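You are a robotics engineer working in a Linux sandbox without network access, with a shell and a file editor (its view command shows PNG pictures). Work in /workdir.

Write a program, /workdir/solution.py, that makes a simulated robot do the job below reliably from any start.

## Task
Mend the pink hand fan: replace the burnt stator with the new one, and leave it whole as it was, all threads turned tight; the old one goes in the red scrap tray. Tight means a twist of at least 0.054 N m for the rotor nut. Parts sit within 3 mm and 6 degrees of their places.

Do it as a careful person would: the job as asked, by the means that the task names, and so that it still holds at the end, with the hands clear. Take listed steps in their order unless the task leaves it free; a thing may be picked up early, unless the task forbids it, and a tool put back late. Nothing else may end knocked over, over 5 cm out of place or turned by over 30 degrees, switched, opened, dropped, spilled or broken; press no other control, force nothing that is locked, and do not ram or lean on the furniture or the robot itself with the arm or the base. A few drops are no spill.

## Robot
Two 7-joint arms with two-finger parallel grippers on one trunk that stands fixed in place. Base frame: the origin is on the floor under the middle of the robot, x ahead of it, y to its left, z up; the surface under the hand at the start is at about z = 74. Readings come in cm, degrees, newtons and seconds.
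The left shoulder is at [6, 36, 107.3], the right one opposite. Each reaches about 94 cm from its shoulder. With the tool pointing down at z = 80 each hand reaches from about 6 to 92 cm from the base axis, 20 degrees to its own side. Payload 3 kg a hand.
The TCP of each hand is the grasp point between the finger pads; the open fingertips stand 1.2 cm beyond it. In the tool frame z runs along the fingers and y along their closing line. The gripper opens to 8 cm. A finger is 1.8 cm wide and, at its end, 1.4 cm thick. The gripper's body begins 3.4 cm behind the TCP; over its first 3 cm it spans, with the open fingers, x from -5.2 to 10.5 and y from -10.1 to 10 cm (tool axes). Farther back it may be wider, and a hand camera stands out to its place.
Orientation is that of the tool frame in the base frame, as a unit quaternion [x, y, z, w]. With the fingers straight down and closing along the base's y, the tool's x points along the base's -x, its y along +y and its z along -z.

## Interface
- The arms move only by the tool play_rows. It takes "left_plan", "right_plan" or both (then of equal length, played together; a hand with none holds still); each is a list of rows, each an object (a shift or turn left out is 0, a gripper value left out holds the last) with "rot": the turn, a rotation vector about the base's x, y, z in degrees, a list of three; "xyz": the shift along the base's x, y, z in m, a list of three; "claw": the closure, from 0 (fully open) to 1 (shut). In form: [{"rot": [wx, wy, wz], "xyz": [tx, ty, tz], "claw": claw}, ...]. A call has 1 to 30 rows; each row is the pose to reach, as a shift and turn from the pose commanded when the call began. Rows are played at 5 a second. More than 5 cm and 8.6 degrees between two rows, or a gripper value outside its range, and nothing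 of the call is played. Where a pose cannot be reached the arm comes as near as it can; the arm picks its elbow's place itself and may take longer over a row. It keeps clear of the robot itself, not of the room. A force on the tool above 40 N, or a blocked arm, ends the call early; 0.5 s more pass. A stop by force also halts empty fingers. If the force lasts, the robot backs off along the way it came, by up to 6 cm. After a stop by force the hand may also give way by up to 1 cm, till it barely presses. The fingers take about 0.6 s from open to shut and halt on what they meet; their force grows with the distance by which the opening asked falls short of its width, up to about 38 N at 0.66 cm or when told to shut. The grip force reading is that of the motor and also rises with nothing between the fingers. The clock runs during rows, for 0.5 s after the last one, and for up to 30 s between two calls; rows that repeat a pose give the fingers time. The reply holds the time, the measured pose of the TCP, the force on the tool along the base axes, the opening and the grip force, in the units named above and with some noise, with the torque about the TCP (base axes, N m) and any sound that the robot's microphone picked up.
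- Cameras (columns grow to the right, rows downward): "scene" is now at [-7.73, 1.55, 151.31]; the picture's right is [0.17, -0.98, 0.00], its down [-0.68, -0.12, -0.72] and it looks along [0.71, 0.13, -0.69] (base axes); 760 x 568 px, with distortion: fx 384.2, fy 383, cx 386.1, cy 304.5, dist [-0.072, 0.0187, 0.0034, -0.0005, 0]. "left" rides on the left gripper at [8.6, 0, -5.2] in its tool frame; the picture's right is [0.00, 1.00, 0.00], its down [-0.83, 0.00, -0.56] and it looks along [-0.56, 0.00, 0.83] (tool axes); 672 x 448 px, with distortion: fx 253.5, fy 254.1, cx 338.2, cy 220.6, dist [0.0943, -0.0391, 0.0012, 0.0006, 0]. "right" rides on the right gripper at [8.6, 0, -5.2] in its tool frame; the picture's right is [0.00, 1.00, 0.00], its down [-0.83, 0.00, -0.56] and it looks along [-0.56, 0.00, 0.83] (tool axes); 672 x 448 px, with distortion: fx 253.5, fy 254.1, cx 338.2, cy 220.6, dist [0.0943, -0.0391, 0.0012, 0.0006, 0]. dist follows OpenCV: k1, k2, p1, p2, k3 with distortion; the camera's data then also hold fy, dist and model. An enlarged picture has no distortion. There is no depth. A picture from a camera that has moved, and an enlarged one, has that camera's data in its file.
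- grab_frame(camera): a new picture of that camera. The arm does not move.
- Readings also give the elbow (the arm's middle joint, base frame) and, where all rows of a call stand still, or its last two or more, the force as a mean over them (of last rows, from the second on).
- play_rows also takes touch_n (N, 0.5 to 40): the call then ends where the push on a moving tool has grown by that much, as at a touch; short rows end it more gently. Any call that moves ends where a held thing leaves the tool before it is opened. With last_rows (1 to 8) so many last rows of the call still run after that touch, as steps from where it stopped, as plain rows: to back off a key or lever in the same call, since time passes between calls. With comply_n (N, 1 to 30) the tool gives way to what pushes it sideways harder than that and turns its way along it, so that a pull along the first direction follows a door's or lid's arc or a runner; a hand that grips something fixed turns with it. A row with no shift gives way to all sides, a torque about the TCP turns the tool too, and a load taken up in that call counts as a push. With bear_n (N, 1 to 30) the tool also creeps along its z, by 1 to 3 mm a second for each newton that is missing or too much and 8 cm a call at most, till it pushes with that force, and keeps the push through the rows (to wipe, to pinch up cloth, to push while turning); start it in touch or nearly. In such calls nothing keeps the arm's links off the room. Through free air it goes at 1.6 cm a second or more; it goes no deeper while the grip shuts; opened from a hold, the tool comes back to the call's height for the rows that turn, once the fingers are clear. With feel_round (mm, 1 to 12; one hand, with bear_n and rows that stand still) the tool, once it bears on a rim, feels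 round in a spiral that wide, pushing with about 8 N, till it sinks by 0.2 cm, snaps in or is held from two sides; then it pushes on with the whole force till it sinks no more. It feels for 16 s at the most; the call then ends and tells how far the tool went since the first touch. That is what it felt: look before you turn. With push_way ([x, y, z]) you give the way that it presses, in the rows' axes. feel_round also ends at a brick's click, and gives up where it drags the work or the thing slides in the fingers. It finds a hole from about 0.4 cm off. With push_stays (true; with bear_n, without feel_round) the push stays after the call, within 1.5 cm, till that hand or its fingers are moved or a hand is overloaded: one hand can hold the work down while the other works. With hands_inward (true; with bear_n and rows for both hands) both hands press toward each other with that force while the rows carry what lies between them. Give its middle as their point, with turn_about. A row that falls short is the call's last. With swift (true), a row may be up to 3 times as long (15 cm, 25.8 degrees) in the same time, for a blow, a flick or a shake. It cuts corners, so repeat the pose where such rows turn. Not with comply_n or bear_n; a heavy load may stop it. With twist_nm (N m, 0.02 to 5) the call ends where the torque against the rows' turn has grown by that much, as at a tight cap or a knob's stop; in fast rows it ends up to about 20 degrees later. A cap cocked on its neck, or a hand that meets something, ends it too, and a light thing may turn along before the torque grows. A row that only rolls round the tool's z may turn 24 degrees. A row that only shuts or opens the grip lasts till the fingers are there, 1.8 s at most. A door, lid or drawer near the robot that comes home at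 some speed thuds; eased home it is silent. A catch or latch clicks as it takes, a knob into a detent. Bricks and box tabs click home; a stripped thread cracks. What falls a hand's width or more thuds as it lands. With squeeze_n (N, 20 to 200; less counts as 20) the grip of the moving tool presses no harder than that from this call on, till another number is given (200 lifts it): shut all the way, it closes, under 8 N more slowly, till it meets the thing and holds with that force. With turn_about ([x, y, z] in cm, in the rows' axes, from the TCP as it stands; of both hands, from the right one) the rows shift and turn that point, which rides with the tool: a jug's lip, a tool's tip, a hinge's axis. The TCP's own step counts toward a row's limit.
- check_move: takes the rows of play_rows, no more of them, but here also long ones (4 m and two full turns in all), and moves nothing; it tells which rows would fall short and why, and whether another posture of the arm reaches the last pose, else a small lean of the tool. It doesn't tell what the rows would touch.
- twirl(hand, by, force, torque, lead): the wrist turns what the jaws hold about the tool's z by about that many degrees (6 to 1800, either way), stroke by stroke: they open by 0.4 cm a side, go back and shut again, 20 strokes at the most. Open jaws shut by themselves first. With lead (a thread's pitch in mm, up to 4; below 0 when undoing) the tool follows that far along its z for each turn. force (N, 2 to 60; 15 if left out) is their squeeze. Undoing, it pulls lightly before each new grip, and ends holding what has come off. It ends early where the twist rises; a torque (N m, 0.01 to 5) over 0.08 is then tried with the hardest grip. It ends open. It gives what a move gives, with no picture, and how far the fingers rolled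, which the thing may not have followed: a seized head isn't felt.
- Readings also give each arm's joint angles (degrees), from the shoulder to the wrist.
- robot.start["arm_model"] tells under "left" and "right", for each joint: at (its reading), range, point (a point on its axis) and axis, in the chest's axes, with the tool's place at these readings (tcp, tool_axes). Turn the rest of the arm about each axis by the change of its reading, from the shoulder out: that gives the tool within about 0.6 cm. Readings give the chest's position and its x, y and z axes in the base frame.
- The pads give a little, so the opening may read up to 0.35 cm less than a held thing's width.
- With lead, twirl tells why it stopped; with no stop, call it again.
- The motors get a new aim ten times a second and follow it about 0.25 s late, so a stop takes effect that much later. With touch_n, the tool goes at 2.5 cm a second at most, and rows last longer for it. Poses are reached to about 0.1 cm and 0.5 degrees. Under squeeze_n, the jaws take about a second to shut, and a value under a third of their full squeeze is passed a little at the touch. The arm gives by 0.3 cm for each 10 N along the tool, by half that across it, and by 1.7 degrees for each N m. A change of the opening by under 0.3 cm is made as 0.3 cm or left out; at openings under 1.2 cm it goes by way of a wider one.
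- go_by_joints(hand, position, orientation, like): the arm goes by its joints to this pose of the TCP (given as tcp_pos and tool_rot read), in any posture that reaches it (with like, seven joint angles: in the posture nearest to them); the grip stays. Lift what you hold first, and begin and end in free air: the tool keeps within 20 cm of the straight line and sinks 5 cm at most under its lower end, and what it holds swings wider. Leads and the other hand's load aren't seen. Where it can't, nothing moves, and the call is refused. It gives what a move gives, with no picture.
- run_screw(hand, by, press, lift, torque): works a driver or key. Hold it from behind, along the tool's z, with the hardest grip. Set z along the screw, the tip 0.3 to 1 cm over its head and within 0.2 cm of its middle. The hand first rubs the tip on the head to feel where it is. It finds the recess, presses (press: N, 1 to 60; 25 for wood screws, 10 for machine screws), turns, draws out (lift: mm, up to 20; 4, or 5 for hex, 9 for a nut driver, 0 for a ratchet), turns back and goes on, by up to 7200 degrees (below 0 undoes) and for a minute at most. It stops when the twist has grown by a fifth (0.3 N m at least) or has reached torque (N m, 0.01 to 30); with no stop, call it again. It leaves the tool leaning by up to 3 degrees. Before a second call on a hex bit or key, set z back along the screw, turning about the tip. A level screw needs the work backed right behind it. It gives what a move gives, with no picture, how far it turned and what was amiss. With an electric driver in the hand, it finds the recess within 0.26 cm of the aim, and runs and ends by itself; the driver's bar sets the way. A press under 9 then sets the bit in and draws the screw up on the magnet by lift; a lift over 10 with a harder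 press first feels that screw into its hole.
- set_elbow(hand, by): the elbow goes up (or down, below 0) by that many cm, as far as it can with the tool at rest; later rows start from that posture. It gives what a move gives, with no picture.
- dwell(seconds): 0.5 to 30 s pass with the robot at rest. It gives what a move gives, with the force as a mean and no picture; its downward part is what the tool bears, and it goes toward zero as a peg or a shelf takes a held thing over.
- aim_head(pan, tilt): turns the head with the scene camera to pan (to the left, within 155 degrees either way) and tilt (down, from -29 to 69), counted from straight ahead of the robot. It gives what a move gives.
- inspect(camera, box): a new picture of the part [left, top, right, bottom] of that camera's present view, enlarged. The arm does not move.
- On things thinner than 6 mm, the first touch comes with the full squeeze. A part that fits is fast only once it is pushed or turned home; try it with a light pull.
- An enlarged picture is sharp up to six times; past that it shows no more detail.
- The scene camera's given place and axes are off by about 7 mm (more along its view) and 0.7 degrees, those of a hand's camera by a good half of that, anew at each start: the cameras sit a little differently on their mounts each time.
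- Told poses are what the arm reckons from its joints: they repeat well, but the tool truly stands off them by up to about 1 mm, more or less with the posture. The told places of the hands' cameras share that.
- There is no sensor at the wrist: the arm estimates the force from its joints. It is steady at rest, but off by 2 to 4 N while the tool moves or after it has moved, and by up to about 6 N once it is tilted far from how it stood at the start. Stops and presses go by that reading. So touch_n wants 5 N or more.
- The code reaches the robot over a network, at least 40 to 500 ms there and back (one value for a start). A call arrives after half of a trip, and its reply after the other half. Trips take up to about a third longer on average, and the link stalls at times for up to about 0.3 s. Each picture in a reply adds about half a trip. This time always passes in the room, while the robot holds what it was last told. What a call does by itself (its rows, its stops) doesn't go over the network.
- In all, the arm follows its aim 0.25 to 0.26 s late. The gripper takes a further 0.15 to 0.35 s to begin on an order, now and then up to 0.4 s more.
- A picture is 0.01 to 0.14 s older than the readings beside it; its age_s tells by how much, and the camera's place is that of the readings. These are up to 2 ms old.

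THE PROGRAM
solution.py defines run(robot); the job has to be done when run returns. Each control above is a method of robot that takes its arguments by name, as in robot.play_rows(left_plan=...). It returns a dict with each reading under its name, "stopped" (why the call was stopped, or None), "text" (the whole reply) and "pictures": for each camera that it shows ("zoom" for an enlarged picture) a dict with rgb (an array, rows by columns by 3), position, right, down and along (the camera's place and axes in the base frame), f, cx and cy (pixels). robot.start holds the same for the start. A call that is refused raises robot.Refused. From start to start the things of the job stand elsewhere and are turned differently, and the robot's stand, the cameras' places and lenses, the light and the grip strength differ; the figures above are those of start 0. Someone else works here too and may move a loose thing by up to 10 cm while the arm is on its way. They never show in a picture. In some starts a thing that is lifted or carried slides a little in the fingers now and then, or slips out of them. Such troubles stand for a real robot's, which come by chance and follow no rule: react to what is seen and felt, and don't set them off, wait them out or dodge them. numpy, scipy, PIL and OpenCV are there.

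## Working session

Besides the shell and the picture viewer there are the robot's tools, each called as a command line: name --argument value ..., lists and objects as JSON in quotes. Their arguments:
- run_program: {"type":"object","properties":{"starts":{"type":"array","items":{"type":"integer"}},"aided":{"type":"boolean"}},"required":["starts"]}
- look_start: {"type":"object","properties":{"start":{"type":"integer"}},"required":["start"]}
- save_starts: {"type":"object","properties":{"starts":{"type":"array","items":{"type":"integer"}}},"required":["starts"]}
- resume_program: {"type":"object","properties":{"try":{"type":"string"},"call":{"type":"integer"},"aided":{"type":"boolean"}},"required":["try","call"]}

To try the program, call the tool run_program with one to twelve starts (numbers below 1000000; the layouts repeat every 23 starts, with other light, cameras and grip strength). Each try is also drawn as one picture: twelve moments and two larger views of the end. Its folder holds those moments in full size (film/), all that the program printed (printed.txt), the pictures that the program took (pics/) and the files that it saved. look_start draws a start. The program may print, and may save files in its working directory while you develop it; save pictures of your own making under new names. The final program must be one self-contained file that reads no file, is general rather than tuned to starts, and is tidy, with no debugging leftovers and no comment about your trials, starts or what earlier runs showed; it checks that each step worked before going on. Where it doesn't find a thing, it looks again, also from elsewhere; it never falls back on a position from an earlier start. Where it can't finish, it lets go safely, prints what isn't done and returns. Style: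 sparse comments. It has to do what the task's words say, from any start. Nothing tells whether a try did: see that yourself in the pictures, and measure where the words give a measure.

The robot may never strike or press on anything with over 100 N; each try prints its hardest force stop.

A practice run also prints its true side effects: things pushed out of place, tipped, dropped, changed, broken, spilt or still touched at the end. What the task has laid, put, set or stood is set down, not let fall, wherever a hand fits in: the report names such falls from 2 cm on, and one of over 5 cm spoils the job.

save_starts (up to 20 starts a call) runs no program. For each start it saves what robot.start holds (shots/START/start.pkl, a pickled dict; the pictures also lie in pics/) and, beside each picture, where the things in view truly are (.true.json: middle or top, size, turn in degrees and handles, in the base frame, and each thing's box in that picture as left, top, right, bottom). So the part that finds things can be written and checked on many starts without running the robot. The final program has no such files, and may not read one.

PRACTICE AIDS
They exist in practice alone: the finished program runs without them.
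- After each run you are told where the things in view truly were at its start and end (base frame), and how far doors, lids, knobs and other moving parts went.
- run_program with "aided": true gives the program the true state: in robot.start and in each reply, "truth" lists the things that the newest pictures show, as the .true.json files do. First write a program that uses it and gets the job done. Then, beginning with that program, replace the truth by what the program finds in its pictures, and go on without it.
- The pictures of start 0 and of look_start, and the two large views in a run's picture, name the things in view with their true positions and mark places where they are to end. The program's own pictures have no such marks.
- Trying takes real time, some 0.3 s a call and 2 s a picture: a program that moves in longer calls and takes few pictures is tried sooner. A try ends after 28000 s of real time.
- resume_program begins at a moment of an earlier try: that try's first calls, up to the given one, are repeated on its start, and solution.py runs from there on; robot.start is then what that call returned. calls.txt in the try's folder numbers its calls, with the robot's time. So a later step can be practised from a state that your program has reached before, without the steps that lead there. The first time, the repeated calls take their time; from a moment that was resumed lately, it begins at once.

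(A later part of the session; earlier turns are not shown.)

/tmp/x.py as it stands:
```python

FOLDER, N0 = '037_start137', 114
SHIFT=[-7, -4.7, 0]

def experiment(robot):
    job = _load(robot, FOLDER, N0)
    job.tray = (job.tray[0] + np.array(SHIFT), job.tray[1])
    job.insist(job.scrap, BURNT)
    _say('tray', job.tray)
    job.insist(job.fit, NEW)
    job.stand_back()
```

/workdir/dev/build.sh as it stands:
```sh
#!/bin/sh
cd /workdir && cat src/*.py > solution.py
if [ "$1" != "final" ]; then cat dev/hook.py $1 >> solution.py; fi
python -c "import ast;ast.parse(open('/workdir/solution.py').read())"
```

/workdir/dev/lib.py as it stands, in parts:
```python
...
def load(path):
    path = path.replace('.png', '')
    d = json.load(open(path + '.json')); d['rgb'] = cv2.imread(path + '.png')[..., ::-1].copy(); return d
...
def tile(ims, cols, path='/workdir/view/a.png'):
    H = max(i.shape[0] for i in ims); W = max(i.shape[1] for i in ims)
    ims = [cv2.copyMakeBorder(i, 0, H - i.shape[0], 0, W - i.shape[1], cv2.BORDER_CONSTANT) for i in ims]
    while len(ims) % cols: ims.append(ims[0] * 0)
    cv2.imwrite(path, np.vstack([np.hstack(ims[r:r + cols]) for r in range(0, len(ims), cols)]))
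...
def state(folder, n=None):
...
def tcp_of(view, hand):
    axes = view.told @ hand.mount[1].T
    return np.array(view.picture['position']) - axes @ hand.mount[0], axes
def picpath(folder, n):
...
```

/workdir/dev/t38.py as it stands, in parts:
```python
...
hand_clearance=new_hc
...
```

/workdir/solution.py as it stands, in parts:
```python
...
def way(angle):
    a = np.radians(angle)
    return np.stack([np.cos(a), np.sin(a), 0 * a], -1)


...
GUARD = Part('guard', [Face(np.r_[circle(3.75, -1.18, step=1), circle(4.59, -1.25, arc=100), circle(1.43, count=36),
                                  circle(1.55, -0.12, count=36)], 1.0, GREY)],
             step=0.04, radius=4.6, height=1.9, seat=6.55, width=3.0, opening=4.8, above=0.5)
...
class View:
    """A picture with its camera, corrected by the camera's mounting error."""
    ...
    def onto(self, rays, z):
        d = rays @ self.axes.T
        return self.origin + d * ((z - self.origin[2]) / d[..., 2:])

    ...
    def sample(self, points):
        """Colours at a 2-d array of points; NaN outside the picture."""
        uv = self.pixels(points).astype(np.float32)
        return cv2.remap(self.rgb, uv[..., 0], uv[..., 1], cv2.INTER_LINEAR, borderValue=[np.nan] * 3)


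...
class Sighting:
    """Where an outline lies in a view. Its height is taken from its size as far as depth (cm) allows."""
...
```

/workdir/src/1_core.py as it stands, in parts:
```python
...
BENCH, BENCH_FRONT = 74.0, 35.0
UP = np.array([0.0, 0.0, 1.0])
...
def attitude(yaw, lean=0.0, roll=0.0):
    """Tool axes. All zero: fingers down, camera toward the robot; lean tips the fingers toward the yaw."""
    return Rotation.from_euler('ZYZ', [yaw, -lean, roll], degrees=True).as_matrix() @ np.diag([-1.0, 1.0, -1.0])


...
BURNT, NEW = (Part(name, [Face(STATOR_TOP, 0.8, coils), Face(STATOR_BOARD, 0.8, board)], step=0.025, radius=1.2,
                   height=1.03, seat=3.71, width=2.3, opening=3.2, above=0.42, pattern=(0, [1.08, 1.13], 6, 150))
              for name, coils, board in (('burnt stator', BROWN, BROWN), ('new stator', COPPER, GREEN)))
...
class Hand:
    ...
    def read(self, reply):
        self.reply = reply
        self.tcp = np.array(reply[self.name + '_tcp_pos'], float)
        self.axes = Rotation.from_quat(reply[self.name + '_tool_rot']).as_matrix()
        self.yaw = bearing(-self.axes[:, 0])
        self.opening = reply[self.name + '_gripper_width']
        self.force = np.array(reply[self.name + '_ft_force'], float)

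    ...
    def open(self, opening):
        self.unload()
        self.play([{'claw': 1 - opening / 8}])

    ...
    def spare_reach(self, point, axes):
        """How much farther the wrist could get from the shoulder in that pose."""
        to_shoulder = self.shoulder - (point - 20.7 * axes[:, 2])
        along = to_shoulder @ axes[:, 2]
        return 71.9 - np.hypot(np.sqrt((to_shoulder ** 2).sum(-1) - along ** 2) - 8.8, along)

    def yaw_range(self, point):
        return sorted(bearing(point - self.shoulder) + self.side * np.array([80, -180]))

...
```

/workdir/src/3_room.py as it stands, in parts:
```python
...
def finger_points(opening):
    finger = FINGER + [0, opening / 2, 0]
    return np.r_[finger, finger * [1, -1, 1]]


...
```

```bash
cd /workdir; cat dev/mk.sh; cat dev/x7.py | head -30; grep -n "^14[01] \|^139 " runs/056_start186/calls.txt; cat > dev/t39.py <<'EOF'
exec(open('/workdir/dev/lib.py').read())
job=state('056_start186',141); h=job.worker
blocks=job.blocks(without=NEW); top=job.lies[NEW]
res=[]
for lean in range(-50,51,2):
  for yaw in np.arange(-260,100,2.5):
    ax=attitude(yaw,lean)
    offs=np.array([[x,0,z] for x in (0,-0.3,0.3,-0.6,0.6) for z in (0.5,0.7,0.9,1.05)])
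    p=top-0.515*UP-offs@ax.T
    ok=h.spare_reach(p,ax)>0.1
    if not ok.any(): continue
    f=p[:,None]+finger_points(2.3)@ax.T
    ok&=f[...,2].min(1)-BENCH>0.1
    if not ok.any(): continue
    room=np.where(ok,hand_clearance(p,ax,2.9,blocks),-9); i=room.argmax()
    res.append((room[i],yaw,lean,offs[i],h.spare_reach(p[i],ax)))
for r in sorted(res,key=lambda r:-r[0])[:14]: print(round(r[0],2),*r[1:4],round(r[4],2))
print(h.yaw_range(top))
EOF
OMP_NUM_THREADS=1 python dev/t39.py
```

```text
#!/bin/sh
# mk.sh xfile folder regex [extra python]
cd /workdir
n=$(grep -E "$3" runs/$2/log.txt | head -1 | cut -c2-5 | tr -d ' ')
{ echo; echo "FOLDER, N0 = '$2', $n"; echo "$4"; cat $1; } > /tmp/x.py
dev/build.sh /tmp/x.py; echo call $n

def experiment(robot):
    job = _load(robot, FOLDER, N0)
    job.tray = (job.tray[0] + np.array(SHIFT), job.tray[1])
    job.insist(job.scrap, BURNT)
    _say('tray', job.tray)
    job.insist(job.fit, NEW)
    job.stand_back()
139:139 332.7 s grab_frame
140:140 335.1 s play_rows
141:141 335.7 s inspect
0.22 -215.0 -26 [-0.6  0.   0.9] 0.13
0.02 -212.5 -26 [-0.6  0.   0.9] 0.23
0.02 -215.0 -28 [-0.6  0.   0.9] 0.5
-0.03 -212.5 -28 [-0.6  0.   0.9] 0.6
-0.06 -212.5 -24 [-0.3   0.    1.05] 0.14
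-0.11 -217.5 -26 [-0.6   0.    1.05] 0.11
-0.12 -212.5 -30 [-0.6   0.    1.05] 1.04
-0.14 -215.0 -30 [-0.6   0.    1.05] 0.94
-0.2 -210.0 -26 [-0.6  0.   0.9] 0.31
-0.23 -217.5 -28 [-0.6  0.   0.9] 0.39
-0.24 -220.0 -26 [-0.3   0.    1.05] 0.19
-0.24 -40.0 26 [0.3  0.   1.05] 0.19
-0.25 -220.0 -28 [-0.6   0.    1.05] 0.36
-0.25 -40.0 28 [0.6  0.   1.05] 0.36
[np.float64(-193.4253185887003), np.float64(66.5746814112997)]
```

```bash
cd /workdir; cat dev/xdrop.py; dev/build.sh dev/xdrop.py; cp -r src dev/src_v4
```

```text
# drop injector
_D = {'count': {}, 'rng': None, 'p': 0.5, 'limit': 1, 'phase': None}
_play = Hand.play
_travel = Bench.travel


def _tr(self, hand, *a, **k):
    _D['carry'] = (hand.load.name, len(self.fitted), BURNT in self.fitted) if hand.load else None
    try:
        return _travel(self, hand, *a, **k)
    finally:
        _D['carry'] = None
Bench.travel = _tr


def _pl(self, rows, **o):
    key = _D.get('carry')
    if self.load and key and len(rows) > 5 and _D['count'].get(key, 0) < _D['limit'] and _D['rng'].random() < _D['p']:
        _D['count'][key] = _D['count'].get(key, 0) + 1
        cut = int(_D['rng'].integers(0, len(rows) - 2))
        part = self.load
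        rows = [dict(r) for r in rows[:cut + 3]]
        for r in rows[cut:]: r['claw'] = 1 - (part.width + 0.6) / 8
        self.read(self.robot.play_rows(**{self.name + '_plan': rows}))
        self.read(self.robot.play_rows(**{self.name + '_plan': [{}] * 3 + [{'claw': 1.0}] * 3}))
        self.unload()
        self.aim, self.aim_axes = self.tcp, self.axes
        self.robot.grab_frame(camera='scene')
        _say('DROP', part.name, 'hand', self.tcp, _true(_NAMES[part.name]))
        raise Mishap(f'the {part.name} slipped out of the fingers', self.tcp)
    return _play(self, rows, **o)
Hand.play = _pl


def experiment(robot):
    _D['rng'] = np.random.default_rng(int(robot.start['pictures']['scene']['rgb'].astype(np.int64).sum()))
    _run(robot)
```

run_program --starts '[168,169,170,171,174,176,177,178,182,186]' --aided true

```text
start 168: the program ran to its end; ended at 818 s after 405 calls; force stops 0; side effects: none; picture: runs/057_start168/film.png
truly, at the start (base frame, cm): new stator middle [80.9, 23.0, 74.6], turned -135.0 degrees; white rotor middle [79.2, 11.0, 77.8], turned -90.0 degrees; front guard middle [79.0, 11.0, 79.6], turned -90.0 degrees; rework scrap top [77.0, -14.0, 74.4], turned -90.0 degrees; spare part peg middle [73.0, 28.0, 74.6], turned -90.0 degrees; pink hand fan middle [74.9, 11.0, 77.2], turned -90.0 degrees; red scrap tray middle [77.0, -14.0, 75.5], turned -90.0 degrees
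truly, at the end (base frame, cm): new stator middle [79.0, 11.2, 77.2], turned -149.0 degrees; white rotor middle [79.2, 11.2, 77.8], turned -89.0 degrees; front guard middle [79.0, 11.2, 79.6], turned -87.0 degrees; burnt stator middle [75.2, -13.0, 74.9], turned -60.0 degrees; rework scrap top [77.0, -14.0, 74.4], turned -90.0 degrees; spare part peg middle [73.0, 28.0, 74.6], turned -90.0 degrees
Trying again: the guard slipped out of the fingers.
Trying again: the burnt stator slipped out of the fingers.
The fan is mended.

start 169: the program ran to its end; ended at 679 s after 259 calls; force stops 0; side effects: none; picture: runs/057_start169/film.png
truly, at the start (base frame, cm): new stator middle [53.2, 16.2, 74.6], turned -8.0 degrees; white rotor middle [64.2, 6.0, 77.8], turned -90.0 degrees; front guard middle [64.0, 6.0, 79.6], turned -90.0 degrees; rework scrap top [62.0, -19.0, 74.4], turned -90.0 degrees; red scrap tray middle [62.0, -19.0, 75.5], turned -90.0 degrees; spare part peg middle [58.0, 23.0, 74.6], turned -90.0 degrees; pink hand fan middle [59.8, 6.0, 77.2], turned -90.0 degrees; leaflet middle [90.2, 5.6, 87.3], turned -102.0 degrees
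truly, at the end (base frame, cm): new stator middle [61.5, 7.1, 76.6], turned 14.0 degrees; white rotor middle [64.1, 31.8, 75.0], turned -90.0 degrees; rotor nut middle [49.8, 21.8, 74.5], turned 82.0 degrees; front guard middle [70.0, 21.8, 75.0], turned -99.0 degrees; burnt stator middle [62.5, -14.4, 74.9], turned -90.0 degrees; rework scrap top [62.0, -19.0, 74.4], turned -90.0 degrees; spare part peg middle [58.0, 23.0, 74.6], turned -90.0 degrees; red scrap tray middle [62.0, -19.0, 75.5], turned -90.0 degrees
Trying again: the guard slipped out of the fingers.
Trying again: the burnt stator slipped out of the fingers.
Trying again: the new stator slipped out of the fingers.
Stopped: the new stator is not to be found. Not done: fit the new stator; true up the new stator; fit the rotor; screw on the nut; true up the rotor; tighten the nut; snap on the guard.

start 170: the program ran to its end; ended at 337 s after 130 calls; force stops 0; side effects: none; picture: runs/057_start170/film.png
truly, at the start (base frame, cm): new stator middle [78.4, 33.8, 74.6], turned -160.0 degrees; white rotor middle [74.2, 16.0, 77.8], turned -90.0 degrees; front guard middle [74.0, 16.0, 79.6], turned -90.0 degrees; rework scrap top [72.0, -9.0, 74.4], turned -90.0 degrees; spare part peg middle [68.0, 33.0, 74.6], turned -90.0 degrees; pink hand fan middle [69.9, 16.0, 77.2], turned -90.0 degrees; red scrap tray middle [72.0, -9.0, 75.5], turned -90.0 degrees
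truly, at the end (base frame, cm): new stator middle [78.4, 33.8, 74.6], turned -160.0 degrees; white rotor middle [74.1, 16.0, 77.8], turned -90.0 degrees; rotor nut middle [73.0, 13.2, 77.9], turned -129.0 degrees; front guard middle [56.0, 32.0, 75.0], turned -90.0 degrees; rework scrap top [72.0, -9.0, 74.4], turned -90.0 degrees; spare part peg middle [68.0, 33.0, 74.6], turned -90.0 degrees; pink hand fan middle [69.8, 15.9, 77.2], turned -90.0 degrees
Trying again: the nut slipped out of the fingers.
Stopped: the nut lies where the fingers cannot get at it. Not done: take off the nut; take off the rotor; scrap the burnt stator; fit the new stator; true up the new stator; fit the rotor; screw on the nut; true up the rotor; tighten the nut; snap on the guard.

start 171: the program ran to its end; ended at 1094 s after 473 calls; force stops 0; side effects: none; picture: runs/057_start171/film.png
truly, at the start (base frame, cm): new stator middle [83.9, 28.4, 74.6], turned -64.0 degrees; white rotor middle [79.2, 16.0, 77.8], turned -90.0 degrees; front guard middle [79.0, 16.0, 79.6], turned -90.0 degrees; rework scrap top [77.0, -9.0, 74.4], turned -90.0 degrees; red scrap tray middle [77.0, -9.0, 75.5], turned -90.0 degrees; spare part peg middle [73.0, 33.0, 74.6], turned -90.0 degrees; pink hand fan middle [74.8, 16.0, 77.2], turned -90.0 degrees
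truly, at the end (base frame, cm): white rotor middle [79.0, 16.1, 77.8], turned -90.0 degrees; rotor nut middle [78.8, 16.1, 79.4], turned 25.0 degrees; front guard middle [78.8, 16.1, 79.6], turned -90.0 degrees; burnt stator middle [76.4, -8.8, 74.9], turned 14.0 degrees; rework scrap top [77.0, -9.0, 74.4], turned -90.0 degrees; spare part peg middle [73.0, 33.0, 74.6], turned -90.0 degrees
Trying again: the guard slipped out of the fingers.
Trying again: the nut slipped out of the fingers.
Trying again: the burnt stator slipped out of the fingers.
Trying again: the nut slipped out of the fingers.
The fan is mended.

start 174: the program ran to its end; ended at 914 s after 448 calls; force stops 0; side effects: none; picture: runs/057_start174/film.png
truly, at the start (base frame, cm): new stator middle [73.1, 13.3, 74.6], turned -169.0 degrees; white rotor middle [64.2, 16.0, 77.8], turned -90.0 degrees; front guard middle [64.0, 16.0, 79.6], turned -90.0 degrees; rework scrap top [62.0, -9.0, 74.4], turned -90.0 degrees; spare part peg middle [58.0, 33.0, 74.6], turned -90.0 degrees; red scrap tray middle [62.0, -9.0, 75.5], turned -90.0 degrees; pink hand fan middle [59.9, 16.0, 77.2], turned -90.0 degrees
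truly, at the end (base frame, cm): white rotor middle [64.1, 15.8, 77.8], turned -91.0 degrees; rotor nut middle [63.9, 15.8, 79.4], turned 161.0 degrees; front guard middle [63.9, 15.8, 79.6], turned -90.0 degrees; burnt stator middle [61.9, -9.0, 74.9], turned -29.0 degrees; rework scrap top [62.0, -9.0, 74.4], turned -90.0 degrees; spare part peg middle [58.0, 33.0, 74.6], turned -90.0 degrees; pink hand fan middle [59.7, 15.9, 77.2], turned -91.0 degrees
Trying again: the burnt stator slipped out of the fingers.
Trying again: the nut slipped out of the fingers.
Trying again: the guard slipped out of the fingers.
The fan is mended.

start 176: the program ran to its end; ended at 724 s after 405 calls; force stops 0; side effects: none; picture: runs/057_start176/film.png
truly, at the start (base frame, cm): new stator middle [78.2, 30.0, 74.6], turned 135.0 degrees; white rotor middle [69.2, 16.0, 77.8], turned -90.0 degrees; front guard middle [69.0, 16.0, 79.6], turned -90.0 degrees; rework scrap top [67.0, -9.0, 74.4], turned -90.0 degrees; red scrap tray middle [67.0, -9.0, 75.5], turned -90.0 degrees; spare part peg middle [63.0, 33.0, 74.6], turned -90.0 degrees; pink hand fan middle [64.8, 16.0, 77.2], turned -90.0 degrees
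truly, at the end (base frame, cm): white rotor middle [69.0, 15.9, 77.8], turned -91.0 degrees; front guard middle [68.8, 15.9, 79.6], turned -89.0 degrees; burnt stator middle [66.9, -9.0, 74.9], turned 2.0 degrees; rework scrap top [67.0, -9.0, 74.4], turned -90.0 degrees; spare part peg middle [63.0, 33.0, 74.6], turned -90.0 degrees; pink hand fan middle [64.7, 15.9, 77.2], turned -91.0 degrees
Trying again: the guard slipped out of the fingers.
Trying again: the burnt stator slipped out of the fingers.
The fan is mended.

start 177: the program ran to its end; ended at 911 s after 413 calls; force stops 0; side effects: none; picture: runs/057_start177/film.png
truly, at the start (base frame, cm): new stator middle [63.9, 25.8, 74.6], turned -20.0 degrees; white rotor middle [69.2, 1.0, 77.8], turned -90.0 degrees; front guard middle [69.0, 1.0, 79.6], turned -90.0 degrees; rework scrap top [67.0, -24.0, 74.4], turned -90.0 degrees; spare part peg middle [63.0, 18.0, 74.6], turned -90.0 degrees; red scrap tray middle [67.0, -24.0, 75.5], turned -90.0 degrees; pink hand fan middle [64.8, 1.0, 77.2], turned -90.0 degrees; leaflet middle [94.1, -7.0, 87.3], turned -98.0 degrees
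truly, at the end (base frame, cm): white rotor middle [68.9, 1.0, 77.8], turned -90.0 degrees; rotor nut middle [68.7, 1.0, 79.4], turned 154.0 degrees; front guard middle [68.7, 1.0, 79.6], turned -91.0 degrees; burnt stator middle [67.3, -23.9, 74.9], turned -106.0 degrees; rework scrap top [67.0, -24.0, 74.4], turned -90.0 degrees; red scrap tray middle [67.0, -24.0, 75.5], turned -90.0 degrees; spare part peg middle [63.0, 18.0, 74.6], turned -90.0 degrees
Trying again: the rotor slipped out of the fingers.
Trying again: the burnt stator slipped out of the fingers.
Trying again: the guard slipped out of the fingers.
The fan is mended.

start 178: the program ran to its end; ended at 1360 s after 616 calls; force stops 0; side effects: none; picture: runs/057_start178/film.png
truly, at the start (base frame, cm): new stator middle [68.4, 23.0, 74.6], turned -20.0 degrees; white rotor middle [74.2, -4.0, 77.8], turned -90.0 degrees; front guard middle [74.0, -4.0, 79.6], turned -90.0 degrees; rework scrap top [72.0, -29.0, 74.4], turned -90.0 degrees; spare part peg middle [68.0, 13.0, 74.6], turned -90.0 degrees; pink hand fan middle [69.8, -4.0, 77.2], turned -90.0 degrees; red scrap tray middle [72.0, -29.0, 75.5], turned -90.0 degrees
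truly, at the end (base frame, cm): new stator middle [73.9, -3.8, 77.2], turned -27.0 degrees; white rotor middle [74.0, -3.7, 77.8], turned -17.0 degrees; front guard middle [74.0, -3.8, 79.6], turned -88.0 degrees; burnt stator middle [72.1, -29.2, 74.9], turned -89.0 degrees; rework scrap top [72.0, -29.0, 74.4], turned -90.0 degrees; red scrap tray middle [72.0, -29.0, 75.5], turned -90.0 degrees
Trying again: the nut slipped out of the fingers.
Trying again: the rotor slipped out of the fingers.
Trying again: the new stator slipped out of the fingers.
Trying again: the new stator slipped out of the fingers.
Trying again: the rotor slipped out of the fingers.
Trying again: the nut slipped out of the fingers.
Trying again: the guard slipped out of the fingers.
The fan is mended.

start 182: the program ran to its end; ended at 896 s after 455 calls; force stops 0; side effects: none; picture: runs/057_start182/film.png
truly, at the start (base frame, cm): new stator middle [70.0, -3.4, 74.6], turned 62.0 degrees; white rotor middle [74.2, 6.0, 77.8], turned -90.0 degrees; front guard middle [74.0, 6.0, 79.6], turned -90.0 degrees; rework scrap top [72.0, -19.0, 74.4], turned -90.0 degrees; red scrap tray middle [72.0, -19.0, 75.5], turned -90.0 degrees; spare part peg middle [68.0, 23.0, 74.6], turned -90.0 degrees; pink hand fan middle [69.8, 6.0, 77.2], turned -90.0 degrees
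truly, at the end (base frame, cm): white rotor middle [74.0, 6.1, 77.8], turned -89.0 degrees; rotor nut middle [73.9, 6.1, 79.4], turned 94.0 degrees; front guard middle [73.9, 6.1, 79.6], turned -89.0 degrees; burnt stator middle [72.6, -19.0, 74.9], turned -105.0 degrees; rework scrap top [72.0, -19.0, 74.4], turned -90.0 degrees; spare part peg middle [68.0, 23.0, 74.6], turned -90.0 degrees
Trying again: the nut slipped out of the fingers.
Trying again: the rotor slipped out of the fingers.
Trying again: the rotor slipped out of the fingers.
Trying again: the nut slipped out of the fingers.
Trying again: the guard slipped out of the fingers.
The fan is mended.

start 186: the program ran to its end; ended at 1001 s after 456 calls; force stops 0; side effects: none; picture: runs/057_start186/film.png
truly, at the start (base frame, cm): new stator middle [89.5, 10.0, 74.6], turned -126.0 degrees; white rotor middle [79.2, 16.0, 77.8], turned -90.0 degrees; front guard middle [79.0, 16.0, 79.6], turned -90.0 degrees; rework scrap top [77.0, -9.0, 74.4], turned -90.0 degrees; red scrap tray middle [77.0, -9.0, 75.5], turned -90.0 degrees; pink hand fan middle [74.8, 16.0, 77.2], turned -90.0 degrees; spare part peg middle [73.0, 33.0, 74.6], turned -90.0 degrees
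truly, at the end (base frame, cm): white rotor middle [79.0, 16.1, 77.8], turned -16.0 degrees; rotor nut middle [78.9, 15.9, 79.4], turned -108.0 degrees; front guard middle [78.9, 15.9, 79.6], turned -90.0 degrees; burnt stator middle [76.3, -9.1, 74.9], turned -121.0 degrees; rework scrap top [77.0, -9.0, 74.4], turned -90.0 degrees; spare part peg middle [73.0, 33.0, 74.6], turned -90.0 degrees
Trying again: the guard slipped out of the fingers.
Trying again: the burnt stator slipped out of the fingers.
Trying again: the new stator slipped out of the fingers.
Trying again: the rotor slipped out of the fingers.
Trying again: the nut slipped out of the fingers.
The fan is mended.
```

```bash
cd /workdir; dev/build.sh final; md5sum solution.py; diff dev/solution_v3c.py solution.py; awk 'length>120' solution.py
```

```text
f1817a32d94b6fdacb7d9166f63a2027  solution.py
93c93
<     A pattern (depth under the top, radii, repeats in a turn) shows how it is turned."""
---
>     A pattern (depth under the top, radii, repeats in a turn, arc in view) shows how it is turned."""
110c110
<              pattern=(1.3, [2.8, 3.0, 3.2], 5))
---
>              pattern=(1.3, [2.8, 3.0, 3.2], 5, 180))
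115c115
<                    height=1.03, seat=3.71, width=2.3, opening=3.2, above=0.42, pattern=(0, [1.08, 1.13], 6))
---
>                    height=1.03, seat=3.71, width=2.3, opening=3.2, above=0.42, pattern=(0, [1.08, 1.13], 6, 150))
630c630,632
<     return np.min([clearance(housing, blocks).min(-1), clearance(fingers, blocks).min(-1),
---
>     # The housing's points lie far apart, so for them rings are filled and thin things thickened.
>     stout = [b._replace(bore=0.0, radius=max(b.radius, 1.1 - min(b.length, b.width))) for b in blocks]
>     return np.min([clearance(housing, stout).min(-1), clearance(fingers, blocks).min(-1),
1057c1059
<                 return
---
>                 return seen
1273a1276,1291
>     def true_up(self, part):
>         """Turn a part that sits loose on the shaft back to how it belongs."""
>         hand = self.worker
>         for _ in range(3):
>             seen = self.find_axis()
>             if part is NEW:
>                 seen = self.sight(hand, part, at(self.axis, part.seat), 0.3)
>             turned = bright_bearing(seen.view, at(seen.centre, part.seat), *part.pattern) - self.marks[part]
>             turned = wrap(turned, 360 / part.pattern[2])
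>             if abs(turned) < 3:
>                 return
>             with suppress(Mishap):
>                 self.grip_fitted(part, self.heading, part.seat)
>                 hand.go(yaw=self.heading - turned)
>             self.release(part)
> 
1364a1383
>              ('true up the new stator', job.true_up, NEW),
1366a1386
>              ('true up the rotor', job.true_up, ROTOR),
```

run_program --starts '[192,193,194,195,196,197,198,199,200,201,202,203]'

```text
start 192: the program ran to its end; ended at 649 s after 314 calls; force stops 0; side effects: none; picture: runs/058_start192/film.png
truly, at the start (base frame, cm): new stator middle [53.2, 16.2, 74.6], turned -8.0 degrees; white rotor middle [64.2, 6.0, 77.8], turned -90.0 degrees; front guard middle [64.0, 6.0, 79.6], turned -90.0 degrees; rework scrap top [62.0, -19.0, 74.4], turned -90.0 degrees; spare part peg middle [58.0, 23.0, 74.6], turned -90.0 degrees; red scrap tray middle [62.0, -19.0, 75.5], turned -90.0 degrees; pink hand fan middle [59.8, 6.0, 77.2], turned -90.0 degrees; leaflet middle [90.2, 5.6, 87.3], turned -102.0 degrees
truly, at the end (base frame, cm): white rotor middle [64.1, 6.1, 77.8], turned -89.0 degrees; front guard middle [63.9, 6.1, 79.6], turned -90.0 degrees; burnt stator middle [62.1, -18.9, 74.9], turned -89.0 degrees; rework scrap top [62.0, -19.0, 74.4], turned -90.0 degrees; spare part peg middle [58.0, 23.0, 74.6], turned -90.0 degrees; red scrap tray middle [62.0, -19.0, 75.5], turned -90.0 degrees
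The fan is mended.

start 193: the program ran to its end; ended at 647 s after 321 calls; force stops 0; side effects: none; picture: runs/058_start193/film.png
truly, at the start (base frame, cm): new stator middle [78.4, 33.8, 74.6], turned -160.0 degrees; white rotor middle [74.2, 16.0, 77.8], turned -90.0 degrees; front guard middle [74.0, 16.0, 79.6], turned -90.0 degrees; rework scrap top [72.0, -9.0, 74.4], turned -90.0 degrees; spare part peg middle [68.0, 33.0, 74.6], turned -90.0 degrees; red scrap tray middle [72.0, -9.0, 75.5], turned -90.0 degrees; pink hand fan middle [69.9, 16.0, 77.2], turned -90.0 degrees
truly, at the end (base frame, cm): white rotor middle [74.1, 15.8, 77.8], turned -91.0 degrees; rotor nut middle [73.9, 15.8, 79.4], turned 96.0 degrees; front guard middle [73.9, 15.8, 79.6], turned -90.0 degrees; burnt stator middle [71.5, -9.1, 74.9], turned -90.0 degrees; rework scrap top [72.0, -9.0, 74.4], turned -90.0 degrees; spare part peg middle [68.0, 33.0, 74.6], turned -90.0 degrees; pink hand fan middle [69.7, 15.9, 77.2], turned -91.0 degrees
The fan is mended.

start 194: the program ran to its end; ended at 634 s after 340 calls; force stops 0; side effects: none; picture: runs/058_start194/film.png
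truly, at the start (base frame, cm): new stator middle [83.9, 28.3, 74.6], turned -64.0 degrees; white rotor middle [79.2, 16.0, 77.8], turned -90.0 degrees; front guard middle [79.0, 16.0, 79.6], turned -90.0 degrees; rework scrap top [77.0, -9.0, 74.4], turned -90.0 degrees; red scrap tray middle [77.0, -9.0, 75.5], turned -90.0 degrees; spare part peg middle [73.0, 33.0, 74.6], turned -90.0 degrees; pink hand fan middle [74.9, 16.0, 77.2], turned -90.0 degrees
truly, at the end (base frame, cm): white rotor middle [79.1, 16.1, 77.8], turned -89.0 degrees; front guard middle [78.9, 16.2, 79.6], turned -88.0 degrees; burnt stator middle [77.2, -9.1, 74.9], turned -102.0 degrees; rework scrap top [76.9, -9.0, 74.4], turned -90.0 degrees; spare part peg middle [73.0, 33.0, 74.6], turned -90.0 degrees
Trying again: the guard slipped out of the fingers.
The fan is mended.

start 195: the program ran to its end; ended at 763 s after 346 calls; force stops 0; side effects: none; picture: runs/058_start195/film.png
truly, at the start (base frame, cm): new stator middle [70.6, 25.6, 74.6], turned -59.0 degrees; white rotor middle [69.2, 1.0, 77.8], turned -90.0 degrees; front guard middle [69.0, 1.0, 79.6], turned -90.0 degrees; rework scrap top [67.0, -24.0, 74.4], turned -90.0 degrees; red scrap tray middle [67.0, -24.0, 75.5], turned -90.0 degrees; spare part peg middle [63.0, 18.0, 74.6], turned -90.0 degrees; pink hand fan middle [64.8, 1.0, 77.2], turned -90.0 degrees
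truly, at the end (base frame, cm): white rotor middle [69.1, 1.0, 77.8], turned -91.0 degrees; front guard middle [68.9, 1.0, 79.6], turned -89.0 degrees; burnt stator middle [66.7, -24.0, 74.9], turned -92.0 degrees; rework scrap top [67.0, -24.0, 74.4], turned -90.0 degrees; red scrap tray middle [67.0, -24.0, 75.5], turned -90.0 degrees; spare part peg middle [63.0, 18.0, 74.6], turned -90.0 degrees
The fan is mended.

start 196: the program ran to its end; ended at 621 s after 325 calls; force stops 0; side effects: none; picture: runs/058_start196/film.png
truly, at the start (base frame, cm): new stator middle [82.4, 27.3, 74.6], turned 87.0 degrees; white rotor middle [79.2, 16.0, 77.8], turned -90.0 degrees; front guard middle [79.0, 16.0, 79.6], turned -90.0 degrees; rework scrap top [77.0, -9.0, 74.4], turned -90.0 degrees; red scrap tray middle [77.0, -9.0, 75.5], turned -90.0 degrees; spare part peg middle [73.0, 33.0, 74.6], turned -90.0 degrees; pink hand fan middle [74.9, 16.0, 77.2], turned -90.0 degrees
truly, at the end (base frame, cm): white rotor middle [79.1, 16.1, 77.8], turned -89.0 degrees; rotor nut middle [78.9, 16.2, 79.4], turned 139.0 degrees; front guard middle [78.9, 16.2, 79.6], turned -90.0 degrees; burnt stator middle [77.1, -9.0, 74.9], turned -103.0 degrees; rework scrap top [77.0, -9.0, 74.4], turned -90.0 degrees; spare part peg middle [73.0, 33.0, 74.6], turned -90.0 degrees
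Trying again: the rotor slipped out of the fingers.
The fan is mended.

start 197: the program ran to its end; ended at 634 s after 321 calls; force stops 0; side effects: none; picture: runs/058_start197/film.png
truly, at the start (base frame, cm): new stator middle [73.1, 13.3, 74.6], turned -169.0 degrees; white rotor middle [64.2, 16.0, 77.8], turned -90.0 degrees; front guard middle [64.0, 16.0, 79.6], turned -90.0 degrees; rework scrap top [62.0, -9.0, 74.4], turned -90.0 degrees; spare part peg middle [58.0, 33.0, 74.6], turned -90.0 degrees; pink hand fan middle [59.8, 16.0, 77.2], turned -90.0 degrees; red scrap tray middle [62.0, -9.0, 75.5], turned -90.0 degrees; leaflet middle [87.6, 21.5, 87.3], turned -93.0 degrees
truly, at the end (base frame, cm): new stator middle [63.9, 16.0, 77.2], turned -151.0 degrees; white rotor middle [64.0, 16.0, 77.8], turned -90.0 degrees; front guard middle [63.9, 16.0, 79.6], turned -90.0 degrees; burnt stator middle [61.9, -9.0, 74.9], turned -90.0 degrees; rework scrap top [62.0, -9.0, 74.4], turned -90.0 degrees; spare part peg middle [58.0, 33.0, 74.6], turned -90.0 degrees; pink hand fan middle [59.7, 16.0, 77.2], turned -90.0 degrees
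The fan is mended.

start 198: the program ran to its end; ended at 629 s after 323 calls; force stops 0; side effects: none; picture: runs/058_start198/film.png
truly, at the start (base frame, cm): new stator middle [42.6, -0.5, 74.6], turned 147.0 degrees; white rotor middle [64.2, -4.0, 77.8], turned -90.0 degrees; front guard middle [64.0, -4.0, 79.6], turned -90.0 degrees; rework scrap top [62.0, -29.0, 74.4], turned -90.0 degrees; leaflet middle [86.3, 3.2, 87.3], turned -102.0 degrees; spare part peg middle [58.0, 13.0, 74.6], turned -90.0 degrees; red scrap tray middle [62.0, -29.0, 75.5], turned -90.0 degrees; pink hand fan middle [59.8, -4.0, 77.2], turned -90.0 degrees
truly, at the end (base frame, cm): white rotor middle [64.0, -4.0, 77.8], turned -90.0 degrees; front guard middle [63.8, -4.0, 79.6], turned -90.0 degrees; burnt stator middle [62.1, -28.9, 74.9], turned -89.0 degrees; rework scrap top [62.0, -29.0, 74.4], turned -90.0 degrees; red scrap tray middle [62.0, -29.0, 75.5], turned -90.0 degrees; spare part peg middle [58.0, 13.0, 74.6], turned -90.0 degrees
The fan is mended.

start 199: the program ran to its end; ended at 680 s after 308 calls; force stops 0; side effects: none; picture: runs/058_start199/film.png
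truly, at the start (base frame, cm): new stator middle [78.2, 30.0, 74.6], turned 135.0 degrees; white rotor middle [69.2, 16.0, 77.8], turned -90.0 degrees; front guard middle [69.0, 16.0, 79.6], turned -90.0 degrees; rework scrap top [67.0, -9.0, 74.4], turned -90.0 degrees; spare part peg middle [63.0, 33.0, 74.6], turned -90.0 degrees; pink hand fan middle [64.9, 16.0, 77.2], turned -90.0 degrees; red scrap tray middle [67.0, -9.0, 75.5], turned -90.0 degrees
truly, at the end (base frame, cm): white rotor middle [69.1, 16.0, 77.8], turned -90.0 degrees; front guard middle [68.9, 16.1, 79.6], turned -90.0 degrees; burnt stator middle [67.1, -9.0, 74.9], turned -89.0 degrees; rework scrap top [67.0, -9.0, 74.4], turned -90.0 degrees; spare part peg middle [63.0, 33.0, 74.6], turned -90.0 degrees; pink hand fan middle [64.8, 16.1, 77.2], turned -90.0 degrees
The fan is mended.

start 200: the program ran to its end; ended at 758 s after 351 calls; force stops 0; side effects: none; picture: runs/058_start200/film.png
truly, at the start (base frame, cm): new stator middle [63.9, 25.8, 74.6], turned -20.0 degrees; white rotor middle [69.2, 1.0, 77.8], turned -90.0 degrees; front guard middle [69.0, 1.0, 79.6], turned -90.0 degrees; rework scrap top [67.0, -24.0, 74.4], turned -90.0 degrees; spare part peg middle [63.0, 18.0, 74.6], turned -90.0 degrees; red scrap tray middle [67.0, -24.0, 75.5], turned -90.0 degrees; pink hand fan middle [64.8, 1.0, 77.2], turned -90.0 degrees
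truly, at the end (base frame, cm): new stator middle [68.9, 0.9, 77.2], turned -28.0 degrees; white rotor middle [69.1, 0.9, 77.8], turned -90.0 degrees; front guard middle [68.9, 0.9, 79.6], turned -90.0 degrees; burnt stator middle [66.9, -23.9, 74.9], turned -90.0 degrees; rework scrap top [67.0, -24.0, 74.4], turned -90.0 degrees; red scrap tray middle [67.0, -24.0, 75.5], turned -90.0 degrees; spare part peg middle [63.0, 18.0, 74.6], turned -90.0 degrees
The fan is mended.

start 201: the program ran to its end; ended at 680 s after 344 calls; force stops 0; side effects: none; picture: runs/058_start201/film.png
truly, at the start (base frame, cm): new stator middle [68.4, 23.0, 74.6], turned -20.0 degrees; white rotor middle [74.2, -4.0, 77.8], turned -90.0 degrees; front guard middle [74.0, -4.0, 79.6], turned -90.0 degrees; rework scrap top [72.0, -29.0, 74.4], turned -90.0 degrees; spare part peg middle [68.0, 13.0, 74.6], turned -90.0 degrees; red scrap tray middle [72.0, -29.0, 75.5], turned -90.0 degrees; pink hand fan middle [69.8, -4.0, 77.2], turned -90.0 degrees
truly, at the end (base frame, cm): new stator middle [73.9, -3.8, 77.2], turned -28.0 degrees; white rotor middle [74.1, -3.9, 77.8], turned -89.0 degrees; front guard middle [73.9, -3.8, 79.6], turned -89.0 degrees; burnt stator middle [71.9, -28.9, 74.9], turned -89.0 degrees; rework scrap top [72.0, -29.0, 74.4], turned -90.0 degrees; red scrap tray middle [72.0, -29.0, 75.5], turned -90.0 degrees
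The fan is mended.

start 202: the program ran to its end; ended at 637 s after 318 calls; force stops 0; side effects: none; picture: runs/058_start202/film.png
truly, at the start (base frame, cm): new stator middle [53.4, 16.6, 74.6], turned 30.0 degrees; white rotor middle [79.2, 11.0, 77.8], turned -90.0 degrees; front guard middle [79.0, 11.0, 79.6], turned -90.0 degrees; rework scrap top [77.0, -14.0, 74.4], turned -90.0 degrees; red scrap tray middle [77.0, -14.0, 75.5], turned -90.0 degrees; spare part peg middle [73.0, 28.0, 74.6], turned -90.0 degrees; pink hand fan middle [74.9, 11.0, 77.2], turned -90.0 degrees
truly, at the end (base frame, cm): white rotor middle [79.1, 11.1, 77.8], turned -90.0 degrees; front guard middle [78.9, 11.2, 79.6], turned -90.0 degrees; burnt stator middle [75.7, -13.1, 74.9], turned -93.0 degrees; rework scrap top [76.8, -14.0, 74.4], turned -90.0 degrees; spare part peg middle [73.0, 28.0, 74.6], turned -90.0 degrees
The fan is mended.

start 203: the program ran to its end; ended at 813 s after 327 calls; force stops 0; side effects: none; picture: runs/058_start203/film.png
truly, at the start (base frame, cm): new stator middle [60.3, 21.0, 74.6], turned -3.0 degrees; white rotor middle [74.2, 6.0, 77.8], turned -90.0 degrees; front guard middle [74.0, 6.0, 79.6], turned -90.0 degrees; rework scrap top [72.0, -19.0, 74.4], turned -90.0 degrees; spare part peg middle [68.0, 23.0, 74.6], turned -90.0 degrees; red scrap tray middle [72.0, -19.0, 75.5], turned -90.0 degrees; pink hand fan middle [69.8, 6.0, 77.2], turned -90.0 degrees
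truly, at the end (base frame, cm): white rotor middle [74.2, 6.0, 77.8], turned -91.0 degrees; front guard middle [74.0, 6.0, 79.6], turned -81.0 degrees; burnt stator middle [72.4, -18.8, 74.9], turned -105.0 degrees; rework scrap top [72.0, -19.0, 74.4], turned -90.0 degrees; spare part peg middle [68.0, 23.0, 74.6], turned -90.0 degrees
The fan is mended.
```

```bash
cd /workdir; md5sum solution.py; cat > dev/t40.py <<'EOF'
exec(open('/workdir/dev/lib.py').read())
def centre(v,j,z): return v.onto(np.array([[(336-j['cx'])/j['f'],(224-j['cy'])/j['f'],1.0]]),z)[0]
ims=[]
fs=sorted(glob.glob('/workdir/runs/058_start203/pics/*_zoom.json'))
for f in fs[:12]+fs[-6:]:
    j=json.load(open(f)); v=View(load(f[:-5]))
    if j['position'][2]>93: continue
    s=Sighting(v,GUARD.outline,centre(v,j,GUARD.seat-1.25)+1.25*UP,0.8,0.5,step=GUARD.step)
    if s.share<0.4: continue
    b=np.arange(0,360,0.5)
    sp=0
    for r in (2.2,2.6,3.0):
        lv=np.nan_to_num(np.log(v.sample((s.centre-0.45*UP+r*way(b))[None]).mean(2)+20)[0]); sp=sp+np.abs(np.fft.rfft(lv-lv.mean()))
    print(f.split('/')[-1],round(s.share,2),'strongest orders',np.argsort(-sp[8:100])[:4]+8)
    im=cv2.imread(f[:-5]+'.png'); cv2.putText(im,f.split('/')[-1][:3],(3,20),0,0.7,(0,255,255),2); ims.append(im)
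tile([ims[0],ims[-1]],2)
EOF
python dev/t40.py
```

```text
f1817a32d94b6fdacb7d9166f63a2027  solution.py
034_zoom.json 0.78 strongest orders [32 41 31 34]
068_zoom.json 0.8 strongest orders [41 32 34 31]
340_zoom.json 0.4 strongest orders [ 8 31 28  9]
358_zoom.json 0.67 strongest orders [29 44 28 43]
377_zoom.json 0.71 strongest orders [43 44 29 30]
```

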